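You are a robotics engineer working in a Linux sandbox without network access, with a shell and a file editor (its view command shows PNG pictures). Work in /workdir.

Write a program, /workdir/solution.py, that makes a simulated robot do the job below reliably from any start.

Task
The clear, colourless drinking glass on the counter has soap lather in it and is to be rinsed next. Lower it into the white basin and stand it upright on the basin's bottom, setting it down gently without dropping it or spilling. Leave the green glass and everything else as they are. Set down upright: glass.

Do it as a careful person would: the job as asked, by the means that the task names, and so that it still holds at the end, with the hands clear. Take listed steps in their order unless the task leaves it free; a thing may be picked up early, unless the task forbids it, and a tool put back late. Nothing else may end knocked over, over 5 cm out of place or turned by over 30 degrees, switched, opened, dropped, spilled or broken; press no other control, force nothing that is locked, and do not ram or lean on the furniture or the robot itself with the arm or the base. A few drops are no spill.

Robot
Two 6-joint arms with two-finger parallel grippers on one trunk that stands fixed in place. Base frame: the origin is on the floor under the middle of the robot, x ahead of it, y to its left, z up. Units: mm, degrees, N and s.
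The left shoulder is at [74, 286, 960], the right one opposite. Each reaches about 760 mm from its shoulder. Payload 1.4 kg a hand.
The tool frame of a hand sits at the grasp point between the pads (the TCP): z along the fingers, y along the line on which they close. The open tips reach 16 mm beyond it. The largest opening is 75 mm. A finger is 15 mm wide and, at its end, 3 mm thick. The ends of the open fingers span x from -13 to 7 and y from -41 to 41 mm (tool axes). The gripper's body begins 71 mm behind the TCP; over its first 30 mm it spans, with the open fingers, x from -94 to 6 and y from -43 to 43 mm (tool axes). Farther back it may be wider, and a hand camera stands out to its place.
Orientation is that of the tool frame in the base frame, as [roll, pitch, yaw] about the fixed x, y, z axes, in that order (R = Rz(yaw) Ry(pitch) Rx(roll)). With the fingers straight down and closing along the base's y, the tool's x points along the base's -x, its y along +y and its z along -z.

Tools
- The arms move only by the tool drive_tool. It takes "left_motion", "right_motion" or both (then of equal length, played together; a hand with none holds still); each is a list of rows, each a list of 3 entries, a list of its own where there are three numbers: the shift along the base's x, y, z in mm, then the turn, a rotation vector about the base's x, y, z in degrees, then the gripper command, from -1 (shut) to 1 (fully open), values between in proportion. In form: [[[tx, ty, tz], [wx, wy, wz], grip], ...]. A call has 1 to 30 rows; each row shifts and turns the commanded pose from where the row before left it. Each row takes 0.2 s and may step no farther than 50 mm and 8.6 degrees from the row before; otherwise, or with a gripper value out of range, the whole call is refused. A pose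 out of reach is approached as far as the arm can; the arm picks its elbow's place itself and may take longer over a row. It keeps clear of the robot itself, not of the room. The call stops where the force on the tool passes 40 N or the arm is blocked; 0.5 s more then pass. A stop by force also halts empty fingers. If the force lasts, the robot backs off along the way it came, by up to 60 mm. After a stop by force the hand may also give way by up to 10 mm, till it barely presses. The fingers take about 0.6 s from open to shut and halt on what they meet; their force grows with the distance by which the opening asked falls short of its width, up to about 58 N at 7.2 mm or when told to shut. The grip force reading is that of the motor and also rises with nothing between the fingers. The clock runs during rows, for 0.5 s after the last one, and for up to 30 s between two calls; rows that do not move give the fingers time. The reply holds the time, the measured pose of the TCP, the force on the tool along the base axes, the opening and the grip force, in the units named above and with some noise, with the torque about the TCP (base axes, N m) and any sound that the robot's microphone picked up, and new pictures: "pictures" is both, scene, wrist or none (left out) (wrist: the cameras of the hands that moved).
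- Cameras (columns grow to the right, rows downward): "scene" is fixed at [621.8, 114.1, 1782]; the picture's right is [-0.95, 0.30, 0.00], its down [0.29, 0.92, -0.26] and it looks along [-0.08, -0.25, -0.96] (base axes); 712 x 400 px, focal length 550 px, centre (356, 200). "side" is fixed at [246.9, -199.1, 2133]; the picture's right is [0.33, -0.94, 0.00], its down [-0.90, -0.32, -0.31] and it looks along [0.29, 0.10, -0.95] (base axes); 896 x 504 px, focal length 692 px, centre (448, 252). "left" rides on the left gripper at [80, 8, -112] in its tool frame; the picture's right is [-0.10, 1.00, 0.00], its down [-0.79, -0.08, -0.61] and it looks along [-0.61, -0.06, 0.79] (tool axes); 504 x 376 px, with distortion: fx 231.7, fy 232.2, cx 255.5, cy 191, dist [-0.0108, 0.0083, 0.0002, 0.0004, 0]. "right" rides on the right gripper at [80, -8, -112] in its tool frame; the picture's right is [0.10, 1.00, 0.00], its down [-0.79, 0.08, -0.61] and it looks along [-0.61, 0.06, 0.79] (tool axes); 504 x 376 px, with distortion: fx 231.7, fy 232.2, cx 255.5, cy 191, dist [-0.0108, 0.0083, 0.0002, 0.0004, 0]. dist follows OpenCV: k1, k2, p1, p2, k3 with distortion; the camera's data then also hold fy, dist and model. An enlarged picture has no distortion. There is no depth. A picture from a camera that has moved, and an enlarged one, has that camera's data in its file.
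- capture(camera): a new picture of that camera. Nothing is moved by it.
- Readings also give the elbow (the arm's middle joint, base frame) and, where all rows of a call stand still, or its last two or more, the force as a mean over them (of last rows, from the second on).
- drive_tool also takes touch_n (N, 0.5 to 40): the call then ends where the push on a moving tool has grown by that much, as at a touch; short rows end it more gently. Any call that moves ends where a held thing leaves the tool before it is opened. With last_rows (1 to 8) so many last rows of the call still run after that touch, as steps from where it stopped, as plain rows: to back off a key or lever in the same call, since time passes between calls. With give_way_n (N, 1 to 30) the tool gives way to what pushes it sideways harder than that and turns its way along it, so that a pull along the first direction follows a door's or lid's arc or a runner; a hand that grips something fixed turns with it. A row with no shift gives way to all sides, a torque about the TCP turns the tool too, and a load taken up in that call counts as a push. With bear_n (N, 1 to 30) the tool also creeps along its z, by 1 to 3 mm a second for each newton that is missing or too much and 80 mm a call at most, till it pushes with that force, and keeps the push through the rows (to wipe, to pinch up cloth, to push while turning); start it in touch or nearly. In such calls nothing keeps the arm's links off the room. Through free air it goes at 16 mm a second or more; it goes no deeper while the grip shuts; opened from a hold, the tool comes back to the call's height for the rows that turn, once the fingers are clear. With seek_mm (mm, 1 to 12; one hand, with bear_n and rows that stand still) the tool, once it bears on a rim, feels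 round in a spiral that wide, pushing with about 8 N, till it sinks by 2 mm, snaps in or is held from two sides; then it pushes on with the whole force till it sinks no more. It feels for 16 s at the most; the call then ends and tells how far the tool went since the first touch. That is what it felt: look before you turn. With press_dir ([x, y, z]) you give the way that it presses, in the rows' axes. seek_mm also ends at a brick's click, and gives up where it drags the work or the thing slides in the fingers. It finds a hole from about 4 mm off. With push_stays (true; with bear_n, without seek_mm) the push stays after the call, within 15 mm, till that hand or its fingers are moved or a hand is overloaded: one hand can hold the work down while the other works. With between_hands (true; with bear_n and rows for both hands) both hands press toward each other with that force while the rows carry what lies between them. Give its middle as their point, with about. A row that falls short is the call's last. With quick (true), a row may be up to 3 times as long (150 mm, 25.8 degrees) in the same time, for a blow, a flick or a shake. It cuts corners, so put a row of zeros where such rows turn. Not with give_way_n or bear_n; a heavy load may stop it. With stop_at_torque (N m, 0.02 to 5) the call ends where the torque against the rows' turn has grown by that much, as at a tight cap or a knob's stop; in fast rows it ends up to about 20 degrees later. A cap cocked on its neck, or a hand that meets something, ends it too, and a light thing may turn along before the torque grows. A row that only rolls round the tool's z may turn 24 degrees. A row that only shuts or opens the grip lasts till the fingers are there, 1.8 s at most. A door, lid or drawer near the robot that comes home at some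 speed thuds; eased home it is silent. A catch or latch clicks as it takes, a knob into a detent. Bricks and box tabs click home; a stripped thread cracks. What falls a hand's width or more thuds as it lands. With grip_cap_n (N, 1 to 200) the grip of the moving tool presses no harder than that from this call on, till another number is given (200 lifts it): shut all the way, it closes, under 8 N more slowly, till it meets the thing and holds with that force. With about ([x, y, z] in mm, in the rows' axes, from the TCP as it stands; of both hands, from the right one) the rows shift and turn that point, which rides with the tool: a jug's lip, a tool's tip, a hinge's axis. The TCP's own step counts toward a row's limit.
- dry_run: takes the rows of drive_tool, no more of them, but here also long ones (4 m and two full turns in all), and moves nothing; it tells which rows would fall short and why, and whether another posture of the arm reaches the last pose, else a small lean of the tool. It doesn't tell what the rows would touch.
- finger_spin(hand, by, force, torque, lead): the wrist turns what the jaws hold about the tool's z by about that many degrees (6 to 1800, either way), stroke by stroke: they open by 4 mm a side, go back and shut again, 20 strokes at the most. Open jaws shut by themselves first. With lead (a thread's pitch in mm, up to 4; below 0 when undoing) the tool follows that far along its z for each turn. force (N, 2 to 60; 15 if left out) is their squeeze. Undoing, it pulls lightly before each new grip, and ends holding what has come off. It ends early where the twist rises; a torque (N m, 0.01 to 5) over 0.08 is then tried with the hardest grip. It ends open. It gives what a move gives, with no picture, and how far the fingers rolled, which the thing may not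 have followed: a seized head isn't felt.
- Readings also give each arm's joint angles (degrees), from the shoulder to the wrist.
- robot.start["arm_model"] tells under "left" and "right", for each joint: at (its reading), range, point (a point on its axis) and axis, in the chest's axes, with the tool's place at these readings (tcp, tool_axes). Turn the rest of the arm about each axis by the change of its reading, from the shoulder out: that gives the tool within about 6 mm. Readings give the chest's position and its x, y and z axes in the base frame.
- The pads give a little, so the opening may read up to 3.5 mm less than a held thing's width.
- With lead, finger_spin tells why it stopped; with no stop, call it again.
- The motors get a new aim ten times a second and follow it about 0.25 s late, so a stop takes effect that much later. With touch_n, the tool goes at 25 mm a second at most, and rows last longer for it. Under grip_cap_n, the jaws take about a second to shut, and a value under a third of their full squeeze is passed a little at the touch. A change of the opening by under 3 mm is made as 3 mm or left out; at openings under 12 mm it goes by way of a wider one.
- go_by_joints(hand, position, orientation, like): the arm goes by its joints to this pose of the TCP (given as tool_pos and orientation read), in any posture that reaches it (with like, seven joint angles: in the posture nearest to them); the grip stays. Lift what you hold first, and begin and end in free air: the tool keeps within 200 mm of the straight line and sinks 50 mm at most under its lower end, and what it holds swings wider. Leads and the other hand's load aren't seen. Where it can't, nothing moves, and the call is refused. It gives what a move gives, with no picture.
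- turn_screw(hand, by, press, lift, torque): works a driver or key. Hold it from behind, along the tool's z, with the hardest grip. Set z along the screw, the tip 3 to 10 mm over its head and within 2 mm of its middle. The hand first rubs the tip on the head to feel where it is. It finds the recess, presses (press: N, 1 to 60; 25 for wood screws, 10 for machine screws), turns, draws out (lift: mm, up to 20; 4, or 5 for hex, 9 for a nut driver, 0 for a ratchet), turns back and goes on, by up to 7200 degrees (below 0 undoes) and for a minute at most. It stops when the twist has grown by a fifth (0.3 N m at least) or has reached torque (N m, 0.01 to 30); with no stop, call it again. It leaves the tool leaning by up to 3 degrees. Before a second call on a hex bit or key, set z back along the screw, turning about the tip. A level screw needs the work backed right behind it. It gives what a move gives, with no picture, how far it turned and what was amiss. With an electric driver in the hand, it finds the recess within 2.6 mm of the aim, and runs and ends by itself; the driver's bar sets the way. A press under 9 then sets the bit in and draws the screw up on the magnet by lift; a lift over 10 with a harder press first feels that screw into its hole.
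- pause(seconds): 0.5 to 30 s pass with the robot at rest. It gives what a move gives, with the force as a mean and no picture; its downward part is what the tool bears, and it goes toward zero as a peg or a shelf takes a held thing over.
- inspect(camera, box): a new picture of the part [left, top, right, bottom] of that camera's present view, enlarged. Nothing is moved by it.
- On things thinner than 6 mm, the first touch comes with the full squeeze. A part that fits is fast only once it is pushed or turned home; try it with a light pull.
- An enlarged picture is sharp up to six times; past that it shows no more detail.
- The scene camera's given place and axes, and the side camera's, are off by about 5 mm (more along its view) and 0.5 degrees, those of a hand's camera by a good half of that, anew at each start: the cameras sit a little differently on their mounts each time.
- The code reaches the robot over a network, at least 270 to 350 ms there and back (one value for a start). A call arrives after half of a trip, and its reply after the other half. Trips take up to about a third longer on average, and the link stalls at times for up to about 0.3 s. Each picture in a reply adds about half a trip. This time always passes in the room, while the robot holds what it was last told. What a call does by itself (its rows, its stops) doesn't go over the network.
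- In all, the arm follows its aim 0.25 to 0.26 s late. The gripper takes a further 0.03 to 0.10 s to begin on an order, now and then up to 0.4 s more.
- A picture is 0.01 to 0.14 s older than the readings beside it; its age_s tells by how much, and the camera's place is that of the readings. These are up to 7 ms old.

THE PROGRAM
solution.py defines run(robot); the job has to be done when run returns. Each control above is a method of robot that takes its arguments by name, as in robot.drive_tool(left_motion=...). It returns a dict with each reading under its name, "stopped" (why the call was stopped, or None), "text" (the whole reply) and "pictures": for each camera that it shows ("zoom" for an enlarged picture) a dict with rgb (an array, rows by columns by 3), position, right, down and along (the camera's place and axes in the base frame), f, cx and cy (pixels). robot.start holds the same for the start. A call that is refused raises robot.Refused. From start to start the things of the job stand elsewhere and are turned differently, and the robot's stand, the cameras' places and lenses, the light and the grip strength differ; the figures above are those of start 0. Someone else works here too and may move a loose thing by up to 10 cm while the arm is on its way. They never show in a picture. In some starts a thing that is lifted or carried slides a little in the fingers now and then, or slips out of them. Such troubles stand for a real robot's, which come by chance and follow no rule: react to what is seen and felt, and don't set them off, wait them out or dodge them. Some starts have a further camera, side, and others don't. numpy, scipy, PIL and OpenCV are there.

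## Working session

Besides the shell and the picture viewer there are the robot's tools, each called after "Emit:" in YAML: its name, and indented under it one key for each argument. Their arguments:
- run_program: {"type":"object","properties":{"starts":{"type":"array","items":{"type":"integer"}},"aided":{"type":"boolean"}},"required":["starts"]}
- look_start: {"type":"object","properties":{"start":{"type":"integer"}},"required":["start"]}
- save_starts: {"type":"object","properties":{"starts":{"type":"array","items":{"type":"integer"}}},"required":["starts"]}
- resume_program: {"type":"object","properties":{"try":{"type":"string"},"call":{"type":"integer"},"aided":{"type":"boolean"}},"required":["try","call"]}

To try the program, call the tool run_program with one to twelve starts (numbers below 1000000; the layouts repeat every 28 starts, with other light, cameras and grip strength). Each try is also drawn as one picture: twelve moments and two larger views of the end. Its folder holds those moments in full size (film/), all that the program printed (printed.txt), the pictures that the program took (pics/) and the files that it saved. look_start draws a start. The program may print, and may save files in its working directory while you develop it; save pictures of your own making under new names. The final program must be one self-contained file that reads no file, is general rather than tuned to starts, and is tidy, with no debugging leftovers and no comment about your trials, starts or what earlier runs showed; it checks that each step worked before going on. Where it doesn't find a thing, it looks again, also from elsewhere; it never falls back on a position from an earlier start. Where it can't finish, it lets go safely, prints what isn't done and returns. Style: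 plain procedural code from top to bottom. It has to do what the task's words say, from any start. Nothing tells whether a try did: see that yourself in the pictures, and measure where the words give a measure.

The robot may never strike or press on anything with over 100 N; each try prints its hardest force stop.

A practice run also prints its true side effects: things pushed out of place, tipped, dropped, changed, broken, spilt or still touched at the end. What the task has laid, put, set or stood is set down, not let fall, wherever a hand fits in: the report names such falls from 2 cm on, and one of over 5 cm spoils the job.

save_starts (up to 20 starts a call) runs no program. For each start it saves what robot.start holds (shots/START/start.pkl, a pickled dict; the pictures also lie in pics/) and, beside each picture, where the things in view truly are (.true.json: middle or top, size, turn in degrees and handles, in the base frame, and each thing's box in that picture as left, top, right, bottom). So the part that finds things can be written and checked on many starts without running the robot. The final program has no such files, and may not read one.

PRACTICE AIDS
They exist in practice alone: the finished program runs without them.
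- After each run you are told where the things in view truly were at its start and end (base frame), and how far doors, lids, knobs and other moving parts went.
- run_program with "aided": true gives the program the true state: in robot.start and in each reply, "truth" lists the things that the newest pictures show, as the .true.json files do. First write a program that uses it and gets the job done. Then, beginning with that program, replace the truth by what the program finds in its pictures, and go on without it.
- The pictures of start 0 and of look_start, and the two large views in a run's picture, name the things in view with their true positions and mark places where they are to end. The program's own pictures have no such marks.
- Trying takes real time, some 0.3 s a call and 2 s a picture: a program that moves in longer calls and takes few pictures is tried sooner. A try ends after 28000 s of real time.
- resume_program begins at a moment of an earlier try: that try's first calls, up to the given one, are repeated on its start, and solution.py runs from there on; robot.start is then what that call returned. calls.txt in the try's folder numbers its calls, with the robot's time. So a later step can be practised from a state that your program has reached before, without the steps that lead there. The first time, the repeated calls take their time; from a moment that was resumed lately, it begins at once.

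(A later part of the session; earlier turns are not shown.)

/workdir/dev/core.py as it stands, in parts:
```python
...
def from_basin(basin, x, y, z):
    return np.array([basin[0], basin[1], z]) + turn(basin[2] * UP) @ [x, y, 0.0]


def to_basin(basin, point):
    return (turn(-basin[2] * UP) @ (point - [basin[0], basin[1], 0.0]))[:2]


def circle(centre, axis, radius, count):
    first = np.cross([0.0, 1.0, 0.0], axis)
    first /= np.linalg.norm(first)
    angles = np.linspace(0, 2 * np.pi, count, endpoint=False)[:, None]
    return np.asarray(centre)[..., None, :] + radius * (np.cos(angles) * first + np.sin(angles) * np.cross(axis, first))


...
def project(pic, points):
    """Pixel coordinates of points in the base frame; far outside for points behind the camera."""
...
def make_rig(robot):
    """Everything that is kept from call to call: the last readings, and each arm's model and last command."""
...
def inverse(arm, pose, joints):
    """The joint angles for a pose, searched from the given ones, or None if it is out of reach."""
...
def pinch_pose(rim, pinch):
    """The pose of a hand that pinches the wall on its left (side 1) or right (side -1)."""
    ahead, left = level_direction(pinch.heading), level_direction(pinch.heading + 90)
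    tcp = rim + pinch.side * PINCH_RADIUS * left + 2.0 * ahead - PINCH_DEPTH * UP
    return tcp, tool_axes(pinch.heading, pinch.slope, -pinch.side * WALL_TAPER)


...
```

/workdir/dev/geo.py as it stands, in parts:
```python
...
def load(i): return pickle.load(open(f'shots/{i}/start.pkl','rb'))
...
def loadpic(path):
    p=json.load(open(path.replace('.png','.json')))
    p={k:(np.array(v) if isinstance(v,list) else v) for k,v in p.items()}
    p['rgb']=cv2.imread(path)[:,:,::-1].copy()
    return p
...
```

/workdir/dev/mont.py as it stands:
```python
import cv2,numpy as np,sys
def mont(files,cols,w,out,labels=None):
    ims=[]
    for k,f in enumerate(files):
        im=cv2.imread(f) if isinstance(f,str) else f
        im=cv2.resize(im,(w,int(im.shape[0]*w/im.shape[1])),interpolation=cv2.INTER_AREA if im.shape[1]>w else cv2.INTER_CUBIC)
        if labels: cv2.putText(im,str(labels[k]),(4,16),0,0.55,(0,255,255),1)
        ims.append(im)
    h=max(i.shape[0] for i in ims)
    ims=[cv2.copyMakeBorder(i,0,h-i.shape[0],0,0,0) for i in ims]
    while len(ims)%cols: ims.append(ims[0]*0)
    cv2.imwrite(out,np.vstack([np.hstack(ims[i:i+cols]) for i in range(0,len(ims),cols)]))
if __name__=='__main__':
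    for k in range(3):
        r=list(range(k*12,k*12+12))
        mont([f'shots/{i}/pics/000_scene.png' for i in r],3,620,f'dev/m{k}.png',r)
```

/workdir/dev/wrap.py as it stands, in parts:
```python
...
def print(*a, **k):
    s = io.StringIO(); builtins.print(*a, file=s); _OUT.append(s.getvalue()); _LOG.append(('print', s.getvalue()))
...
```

```bash
cd /workdir; cat > dev/tr.sh <<'EOF'
#!/bin/bash
# usage: tr.sh rundir-glob [all]
for d in /workdir/runs/$1; do echo "== $d"; if [ -n "$2" ]; then cat $d/trace.txt; else grep -v '^[0-9]' $d/trace.txt; fi | sed 's/namespace//g; s/array//g; s/np.float64//g; s/<do_job//; s/<run//; s/\(\.[0-9][0-9]\)[0-9]*/\1/g; s/\.0\([],)]\)/\1/g; s/  */ /g; s/^DBG //' | cut -c1-190; done
EOF
chmod +x dev/tr.sh; dev/tr.sh 011_start1 all; dev/tr.sh 011_start2 all | tail -42; dev/tr.sh 011_start15; dev/tr.sh 011_start18
```

```text
== /workdir/runs/011_start1
1 t5 l set_opening<measure_basin<find_basin 7 [267.3 60.6 991.3] Fz 0.4 w 0.0 el 83.1 [([670, -399, 862], 0, 820)] 
2 t8 l move<travel<measure_basin 8 [464.3 101.1 998. ] Fz -3.0 w 0.0 el 54.8 [([670, -399, 862], 0, 820)] 
3 capture left [([670, -399, 862], 0, 820)]
basin fit [663.1 123.4 0. ] [ 8.1 -22.7 -1.7 -3.8 -2.1 0.7]
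basin [661. 101. 0.] [671.2 100.8 0. ] 0.74 0.65
plan ((-4.14), ([681.2, 155.8, 763. ]), (heading=(-66), slope=42, side=-1), (29.45), ([ 9.8, 73.2, 45.6, 31.3, 58.7, -49.6]))
4 inspect side [([670, -399, 862], 0, 820)]
rings [(1, ([ 668.8, -398.6, 902.8]), ([0., 0.]), 0)] [99]
5 inspect side [([670, -399, 862], 0, 820)]
green [ 685.7 -169.6 894.8] 0.99
left pinch None
pinch (heading=(-9.19), slope=45, side=1)
6 t18 l move<travel<step_aside 10 [ 265.5 300. 1000.2] Fz 0.6 w 0.0 el 104.5 [([670, -399, 862], 0, 820)] 
7 t20 r set_opening<close_in<take_glass 5 [ 301.7 -251.9 1025.8] Fz 0.3 w 44.0 el 89.0 [([670, -399, 862], 0, 820)] 
8 t24 r move<travel<close_in 13 [ 627. -391.4 983.8] Fz 4.3 w 44.0 el 32.3 [([670, -399, 862], 0, 820)] 
9 capture right [([670, -399, 862], 0, 820)]
rings [(0.86, ([ 665.7, -392.7, 875.1]), ([ 6.2, -1.7]), 0)] [86 61 54 49 43 40 40 38]
see right want [ 668.8 -398.6 902.8] got [ 677.2 -395.9 880. ]
Not done: the clear glass does not stand in the basin, because the right hand cannot reach [ 685. -361. 915.].
10 t30 r move<travel<step_aside 13 [ 260.4 -299.2 995.2] Fz -3.9 w 44.0 el 106.5 [([670, -399, 862], 0, 820)] 
25 t57 r lower_to_rest<set_down<relay 3 [437.1 125.9 912.9] Fz 3.1 w 6.6 el 84.5 [([471, 82, 864], 4, 819)] 
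26 t59 r lower_to_rest<set_down<relay 3 [438.6 127. 913.1] Fz 3.3 w 6.6 el 84.8 [([473, 83, 864], 4, 819)] 
27 t60 r lower_to_rest<set_down<relay 3 [439.3 126.7 912.7] Fz 6.3 w 6.6 el 85.0 [([473, 83, 864], 4, 818)] 
rest 1.30
28 t61 r let_go<set_down<relay 2 [440. 126.2 913.8] Fz -0.1 w 6.6 el 85.0 [([473, 84, 864], 4, 818)] 
29 t65 r set_opening<let_go<set_down 12 [441.1 126.6 915.2] Fz -0.3 w 43.5 el 84.9 [([475, 85, 862], 0, 820)] 
30 t67 r move<let_go<set_down 8 [439.6 127.7 969.8] Fz -2.2 w 43.5 el 77.3 [([475, 85, 862], 0, 820)] 
left pinch (heading=(-48), slope=42, side=-1)
31 t72 r move<travel<step_aside 20 [ 266.6 -302.6 998.5] Fz -2.2 w 43.5 el 104.3 [([475, 85, 862], 0, 820)] 
32 t74 l set_opening<close_in<take_glass 5 [266.1 298. 999.7] Fz -0.2 w 44.1 el 104.4 [([475, 85, 862], 0, 820)] 
33 t79 l move<travel<close_in 16 [ 436.4 129.4 1010.2] Fz -1.9 w 44.1 el 89.7 [([475, 85, 862], 0, 820)] 
34 capture left [([475, 85, 862], 0, 820)]
rings [(1, ([471.3, 85.2, 899.7]), ([2.2, 1.7]), 0)] [99 99 99 50 43 39 32 31]
see left want [460.2 101.6 922.8] got [475.4 88.4 899.8]
35 t83 l move<settle<close_in 8 [449.1 65.1 931.8] Fz 2.0 w 44.1 el 104.7 [([475, 85, 862], 0, 820)] 
36 capture left [([475, 85, 862], 0, 820)]
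rings [(0.75, ([476.7, 88.4, 897.9]), ([2., 1.]), 0)] [75 73 71 65 54 52 47 40]
see left want [475.4 88.4 899.8] got [477.9 89. 899.3]
37 t87 l move<settle<take_glass 3 [450.2 62.6 918.1] Fz 2.1 w 44.1 el 106.6 [([475, 85, 862], 0, 820)] 
38 t89 l move<settle<take_glass 6 [452.1 64.9 889.4] Fz 1.5 w 44.1 el 110.2 [([475, 85, 862], 0, 820)] 
39 t92 l set_opening<take_glass<put_in_basin 9 [454. 66. 888.3] Fz 3.5 w 6.6 el 110.8 [([476, 86, 863], 1, 820)] 
route [([476.6, 88.7, 899.6]), ([460.2, 88.7, 899.6]), ([460.2, 101.6, 899.6])] 40.0
40 t94 l move<settle<carry 5 [448.9 69.7 925.5] Fz -3.5 w 6.3 el 105.5 [([469, 89, 897], 4, 851)] 
41 t96 l move<carry<carry_to_front 2 [434.8 67.8 925.1] Fz -1.9 w 6.3 el 109.0 [([456, 88, 897], 3, 852)] 
42 t98 l move<carry<put_in_basin 8 [567.1 88.1 910.4] Fz -3.1 w 6.3 el 66.6 [([593, 100, 880], 4, 835)] 
Not done: the clear glass does not stand in the basin, because the left hand cannot reach [647. 86. 863.].
43 t99 l move<carry<put_back 2 [570. 85.7 912.7] Fz -1.8 w 6.3 el 66.6 [([597, 99, 883], 3, 838)] 
44 t103 l move<carry<put_back 11 [434.7 68.8 926.5] Fz -2.2 w 6.3 el 109.5 [([456, 89, 898], 3, 853)] 
45 t104 l move<carry<put_back 3 [453.7 65.9 926.5] Fz -2.7 w 6.3 el 104.8 [([474, 85, 898], 4, 853)] 
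46 t105 l move<settle<carry 2 [455.1 66.7 933.8] Fz -4.2 w 6.3 el 104.1 [([476, 85, 906], 3, 861)] 
47 t107 l move<carry<set_down 5 [452.1 67. 901.8] Fz 1.5 w 6.3 el 108.8 [([473, 88, 874], 3, 829)] 
48 t109 l lower_to_rest<set_down<put_back 3 [452.1 67. 896.5] Fz 0.8 w 6.3 el 109.4 [([474, 87, 869], 3, 824)] 
49 t110 l lower_to_rest<set_down<put_back 3 [451.4 67.5 892.4] Fz -0.8 w 6.3 el 110.2 [([473, 88, 865], 3, 820)] 
50 t112 l lower_to_rest<set_down<put_back 3 [453.8 65.9 890.8] Fz 1.4 w 6.3 el 110.5 [([476, 86, 863], 3, 819)] 
51 t113 l lower_to_rest<set_down<put_back 3 [455.5 65.3 890.1] Fz 4.1 w 6.3 el 110.9 [([478, 85, 863], 3, 819)] 
52 t115 l lower_to_rest<set_down<put_back 3 [457.9 64.3 889.9] Fz 4.4 w 6.3 el 111.3 [([480, 84, 863], 3, 818)] 
53 t116 l lower_to_rest<set_down<put_back 3 [462.1 62.9 889.2] Fz 6.2 w 6.3 el 111.5 [([485, 82, 864], 4, 818)] 
rest 0.90
54 t117 l let_go<set_down<put_back 2 [462.5 63.3 890. ] Fz -1.3 w 6.3 el 111.4 [([485, 82, 864], 4, 818)] 
55 t121 l set_opening<let_go<set_down 12 [462.9 63.1 890.4] Fz 0.2 w 44.1 el 111.4 [([487, 81, 862], 0, 820)] 
56 t123 l move<let_go<set_down 8 [463.9 61.9 950.1] Fz -2.9 w 44.1 el 103.7 [([487, 81, 862], 0, 820)] 
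57 t128 l move<travel<step_aside 19 [266. 302.6 999.9] Fz 0.5 w 44.1 el 104.6 [([487, 81, 862], 0, 820)] 
== /workdir/runs/011_start15
basin fit [716.3 86.1 0. ] [-1.9 11.7 -2.7 1.4 0.8 1.6]
basin [715. 100. 0.] [714.4 97.8 0. ] 1.56 0.75
plan ((-17.31), ([724.4, 152.8, 763. ]), (heading=(-63), slope=57, side=-1), (28.28), ([ 6.7, 81.3, 37.4, 18.4, 47.8, -41.8]))
rings [(1, ([ 693.7, -385.5, 902.8]), ([-0.1, -0. ]), 0)] [99]
green [ 733.6 -182. 903.1] 0.63
left pinch None
pinch (heading=(-7.68), slope=48, side=1)
rings [(0.81, ([ 694.6, -380. , 910.2]), ([-1.8, -0. ]), 0)] [80 80 80 62 60 54 53 41]
see right want [ 693.7 -385.5 902.8] got [ 691.9 -380. 908.5]
rings [(0.66, ([ 692.7, -375. , 908.5]), ([ 0.4, -0.5]), 0)] [66 54 53 45 41 38 36 35]
see right want [ 691.9 -380. 908.5] got [ 692.9 -375.3 908.7]
route [([ 692.4, -377.7, 908.6]), ([ 509.4, -145.2, 908.6]), ([509.4, 152.8, 908.6])] 40.0
rest 4.79
left pinch (heading=(-48), slope=57, side=-1)
rings [(0.87, ([521.6, 148. , 908.4]), ([-3.1, 1.2]), 0)] [86 85 85 54 49 49 44 34]
see left want [509.4 152.8 908.6] got [516.9 149.9 905.9]
rings [(0.84, ([482.1, 181.1, 927.7]), ([-1.4, 1.4]), 0.05)] [83 78 75 67 54 53 47 46]
see left want [516.9 149.9 905.9] got [481.9 181.3 929.3]
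rings [(0.9, ([522.2, 150.2, 908.6]), ([-3. , 1.3]), 0)] [89 89 89 88 71 53 47 43]
see left want [509.4 152.8 908.6] got [517.3 152.3 906. ]
rings [(0.91, ([569.6, 156.8, 930.6]), ([-1.7, 0.9]), 0)] [91 82 76 68 63 63 57 54]
see left want [517.3 152.3 906. ] got [569.4 156.9 928.8]
route [([517.3, 152.3, 906. ]), ([509.4, 152.3, 906. ]), ([509.4, 152.8, 906. ])] 40.0
rest 0.29
rings [(0.83, ([733.7, 141.4, 770.2]), ([-9.6, -0.1]), 0)] [82 82 82 81 49 48 42 39]
final 7.33
The clear glass stands upright in the basin.
== /workdir/runs/011_start18
basin fit [698.1 157.7 0. ] [ 17.4 -46.2 -6.7 -5.7 -2.1 4. ]
basin [717. 97. 0.] [715.5 111.4 0. ] 3.97 0.77
plan ((-20.95), ([725.5, 166.4, 763. ]), (heading=(-66), slope=63, side=-1), (29.44), ([ 3.7, 81.8, 39.6, 13.8, 39.6, -43.4]))
rings [(1, ([ 721.6, -345.3, 906.7]), ([-0.1, 0.9]), 0)] [100 23]
green [ 735.2 -172.1 902.5] 0.99
left pinch None
pinch (heading=(-3.91), slope=54, side=1)
rings [(0.76, ([ 723.3, -338.1, 898.8]), ([ 0.2, -2.4]), 0)] [75 75 75 60 58 53 40 39]
see right want [ 721.6 -345.3 906.7] got [ 723.6 -342.2 899. ]
rings [(0.65, ([ 720.3, -333.7, 901.8]), ([-0.4, -3.3]), 0)] [64 61 57 44 41 40 40 37]
see right want [ 723.6 -342.2 899. ] got [ 720. -335.8 903.5]
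route [([ 721.8, -339. , 901.2]), ([ 510.5, -131.6, 901.2]), ([510.5, 166.4, 901.2])] 40.0
rest 5.89
left pinch (heading=(-51), slope=63, side=-1)
rings [(0.65, ([517.2, 185.2, 885.6]), ([-0.2, -2.6]), 0)] [64 63 54 51 45 42 38 37]
see left want [510.5 166.4 901.2] got [516.8 180.4 886.2]
rings [(0.69, ([534.3, 207.2, 903.1]), ([ 0.7, -3.7]), 0.06)] [68 67 62 55 50 49 49 46]
see left want [516.8 180.4 886.2] got [534.6 205.8 900.4]
rings [(0.67, ([517.3, 185.1, 885.9]), ([-0.1, -2.8]), 0)] [66 66 56 50 42 39 37 36]
see left want [510.5 166.4 901.2] got [517.1 179.8 886.6]
rings [(0.67, ([540.2, 154.3, 895.3]), ([ 0.5, -3.8]), 0.14)] [67 56 56 55 55 55 50 50]
see left want [517.1 179.8 886.6] got [540.4 152.8 896. ]
route [([517.1, 179.8, 886.6]), ([510.5, 179.8, 886.6]), ([510.5, 166.4, 886.6])] 40.0
rest 0.60
rings [(0.83, ([732.5, 161.4, 748.2]), ([-3.9, -6.6]), 0)] [83 82 81 80 80 78 55 42]
final 5.03
The clear glass stands upright in the basin.
```

```bash
cd /workdir && cat > dev/rv.py <<'EOF'
import sys; sys.path.insert(0,'dev')
import core as c, geo, numpy as np, pickle, cv2, glob, re
from mont import mont
def looks(d):
    """(picture file, ring line) for the wrist captures of a run"""
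    files=[f for f in sorted(glob.glob(d+'/pics/*.png')) if not f.split('/')[-1].startswith('000') and ('left' in f or 'right' in f)]
    lines=open(d+'/trace.txt').read().split('\n')
    nxt=[(l,lines[i+1]) for i,l in enumerate(lines) if re.match(r'\d+ capture (left|right)',l)]
    return [(f,)+n for f,n in zip(files,nxt)]
if __name__=='__main__':
    ims=[];labs=[]
    for g in sys.argv[1:]:
      for d in sorted(glob.glob('runs/'+g)):
        for f,cap,l in looks(d):
            if not l.startswith('DBG rings'): continue
            v=[float(x) for x in re.findall(r'-?\d+\.?\d*',l.replace('float64',''))]
            pic=geo.loadpic(f); cen=np.array(v[1:4]); a=np.radians(v[4:6]); ax=np.r_[a,np.sqrt(1-a@a)]
            im=cv2.resize(np.clip(pic['rgb'][:,:,::-1]*1.3,0,255).astype(np.uint8),None,fx=2,fy=2)
            for p in c.project(pic,c.circle(cen,ax,c.RIM_RADIUS,24)): cv2.circle(im,(int(2*p[0]+1),int(2*p[1]+1)),2,(0,0,255),-1)
            ims.append(im[:520,150:860]); labs.append(f"{d[5:]} {f[-13:-4]} {v[0]}")
    mont(ims,4,500,'dev/m.png',labs)
EOF
python3 dev/rv.py 011_start1 011_start18 011_start15; grep -h "capture left\|take_glass<put_in" runs/011_start18/trace.txt runs/011_start15/trace.txt | cut -c1-150
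```

```text
3 capture left [([721.0, -340.0, 862.0], 0, 820.0)]
32 capture left [([512.0, 178.0, 862.0], 0, 820.0)]
35 capture left [([512.0, 178.0, 862.0], 0, 820.0)]
37 capture left [([512.0, 178.0, 862.0], 0, 820.0)]
39 capture left [([512.0, 178.0, 862.0], 0, 820.0)]
43 t102 l set_opening<take_glass<put_in_basin 9 [495.4 154.8 883.5] Fz 2.7 w 9.1 el 128.7 [([509.0, 180.0, 863.0], 3, 818.0)]   
62 capture left [([723.0, 166.0, 720.0], 5, 673.0)]
3 capture left [([695.0, -380.0, 862.0], 0, 820.0)]
32 capture left [([517.0, 155.0, 862.0], 0, 820.0)]
34 capture left [([517.0, 155.0, 862.0], 0, 820.0)]
36 capture left [([517.0, 155.0, 862.0], 0, 820.0)]
38 capture left [([517.0, 155.0, 862.0], 0, 820.0)]
41 t99 l set_opening<take_glass<put_in_basin 9 [496.7 128.7 900.1] Fz 2.6 w 10.9 el 126.1 [([517.0, 154.0, 863.0], 2, 819.0)]   
59 capture left [([732.0, 145.0, 720.0], 6, 672.0)]
```

View /workdir/dev/m.png

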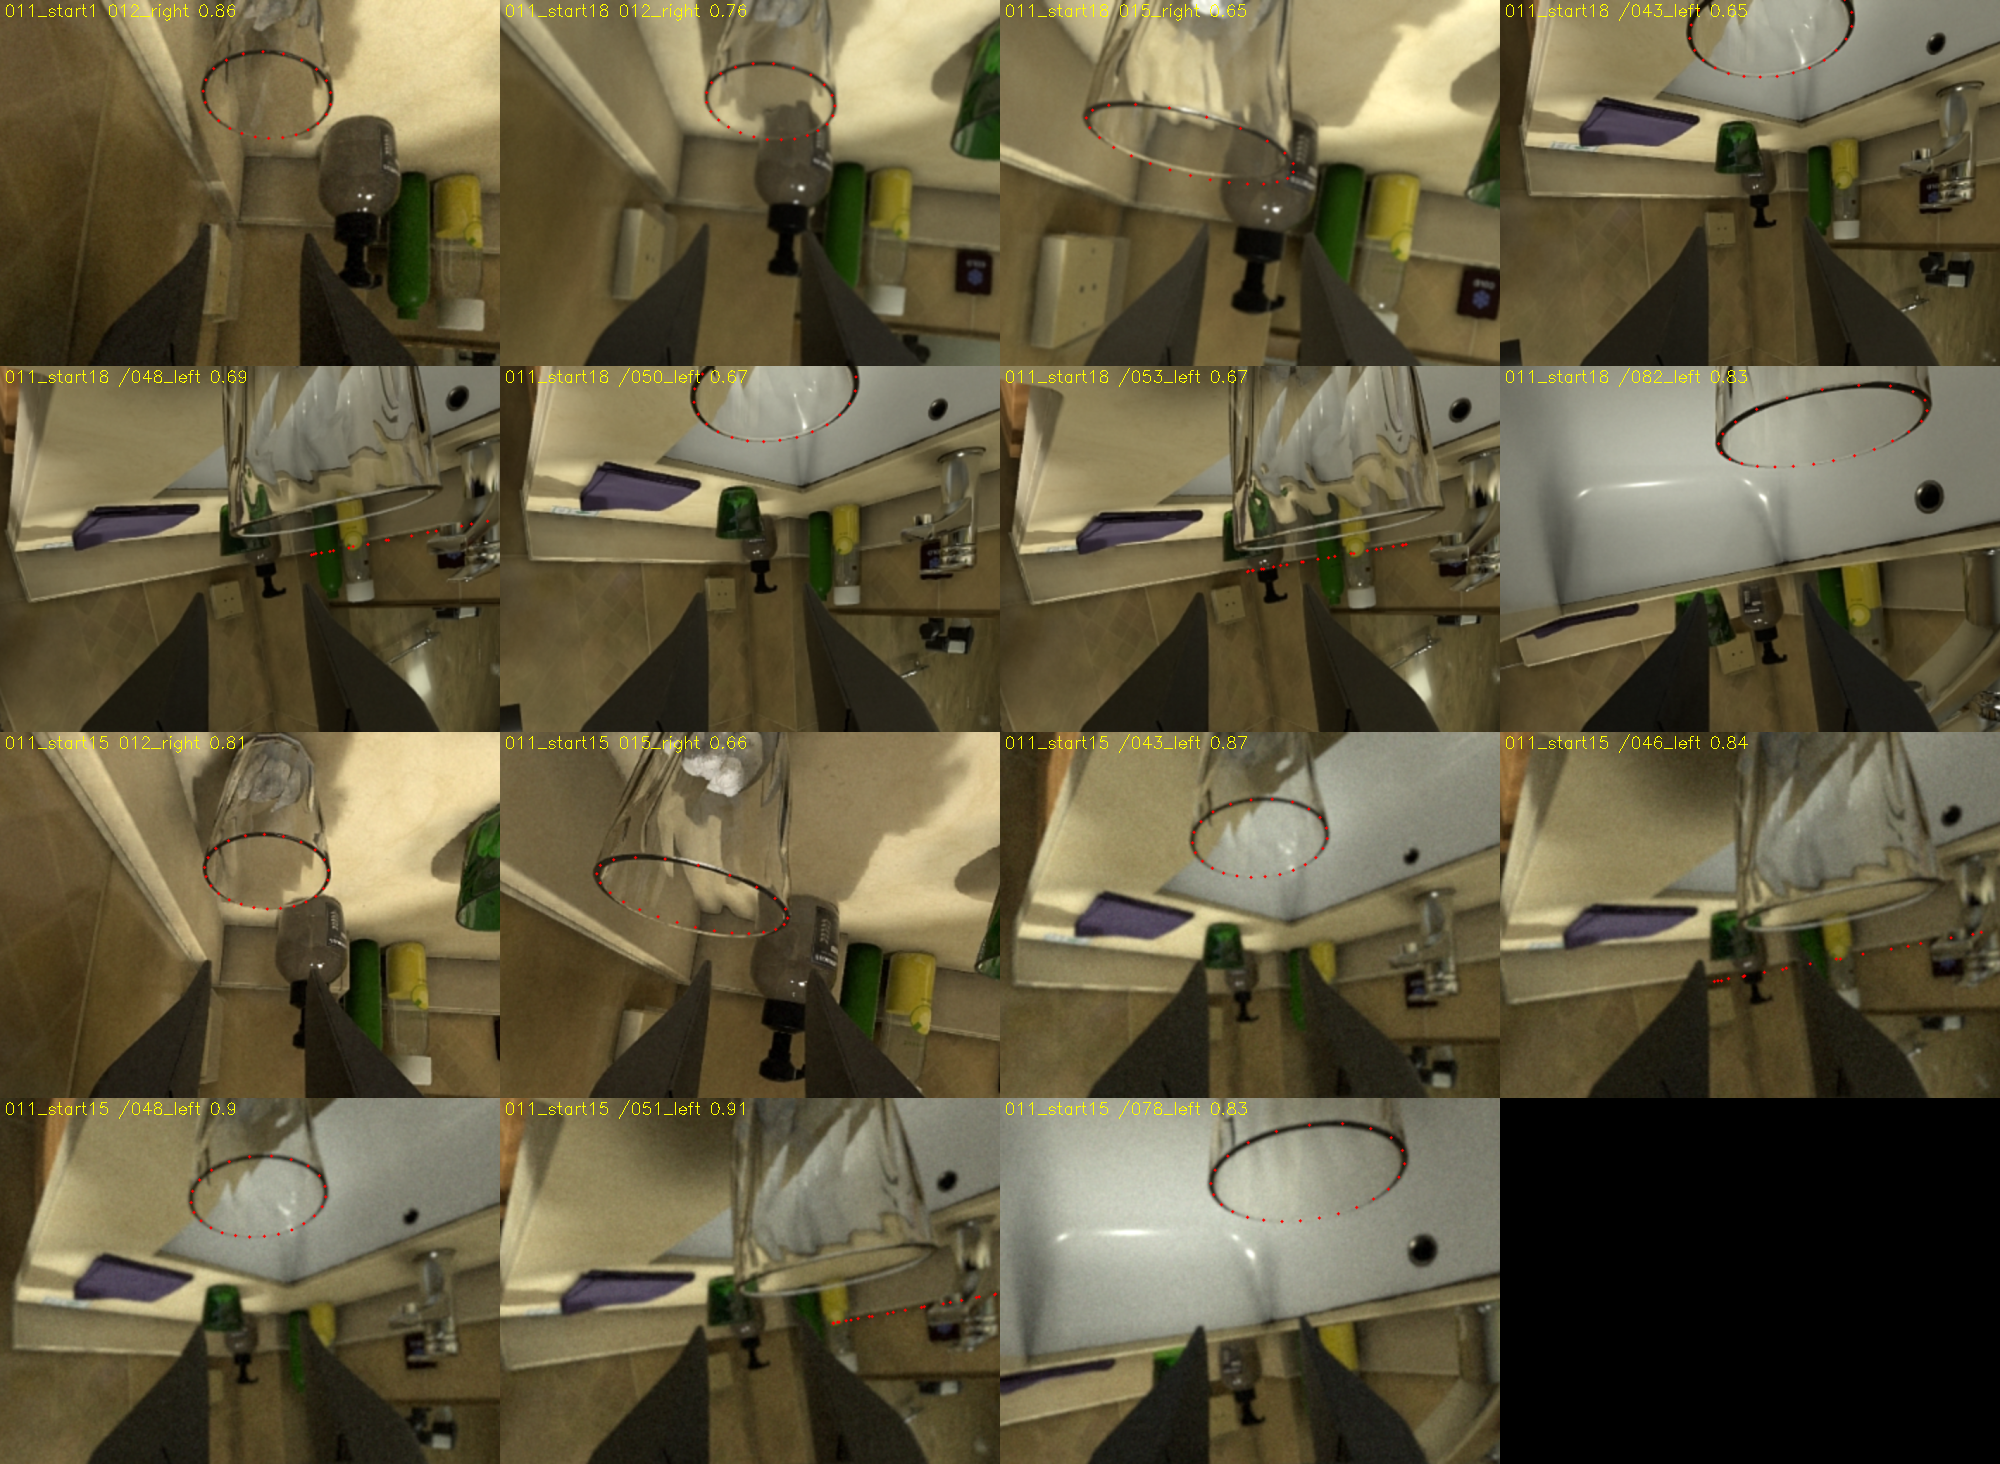

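```bash
cd /workdir && cat > dev/t.py <<'EOF'
import sys; sys.path.insert(0,'dev')
import core as c, geo, numpy as np
from types import SimpleNamespace as S
np.set_printoptions(precision=1,suppress=True,linewidth=200)
rig=c.make_rig(S(start=geo.load(0)))
arm=rig.arms['left']
print(arm.points, arm.axes, arm.tcp, arm.limits)
for basin in ([667,103,0.],[667,53,0.],[717,103,0.]):
  basin=np.array(basin); print(basin)
  for x,y in ((10,55),(-5,65),(-20,72)):
    rim=c.from_basin(basin,x,y,763)
    out=[]
    for slope in (42,48,54,60,66):
        best=None
        for h in range(-85,-40,1):
            p=S(heading=h,slope=slope,side=-1); tcp,axes=c.pinch_pose(rim,p)
            cam=tcp+axes@c.CAMERA_BODY
            room=np.min(c.BASIN_HALF-[0,15]-np.abs(c.to_basin(basin,cam)))-20
            if room>=24: best=h,tcp,axes,cam,room
        if best is None: continue
        h,tcp,axes,cam,room=best
        e=[None if (j:=c.inverse(arm,(tcp+d*c.UP,axes),arm.at)) is None else round(j[2]) for d in (0,820+20+15-cam[2])]
        out.append((slope,h,e))
    print(' ',x,y,out)
EOF
python3 dev/t.py
```

```text
[[  60.1  300.   919.1]
 [  74.2  285.8  960. ]
 [ 135.   224.5 1209.5]
 [ 312.2   46.4 1232.2]
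 [ 340.5   18.  1158.5]
 [ 312.9   45.9 1123. ]] [[ 0.   0.  -1. ]
 [ 0.7  0.7  0. ]
 [ 0.7  0.7  0. ]
 [ 0.7  0.7  0. ]
 [ 0.7 -0.7  0. ]
 [-0.   0.   1. ]] [270.   45.7 991.6] [[-148.  173.]
 [ -88.  118.]
 [   2.  175.]
 [ -88.   88.]
 [   2.  178.]
 [-118.  118.]]
[667. 103.   0.]
  10 55 [(42, -60, [54, 50]), (48, -60, [62, 58]), (54, -60, [69, 65]), (60, -59, [75, 72]), (66, -58, [79, 78])]
  -5 65 []
  -20 72 []
[667.  53.   0.]
  10 55 [(42, -60, [47, 43]), (48, -60, [58, 54]), (54, -60, [65, 62]), (60, -59, [72, 70]), (66, -58, [77, 76])]
  -5 65 []
  -20 72 []
[717. 103.   0.]
  10 55 [(42, -60, [None, None]), (48, -60, [None, None]), (54, -60, [34, 24]), (60, -59, [47, 42]), (66, -58, [54, 53])]
  -5 65 []
  -20 72 []
```

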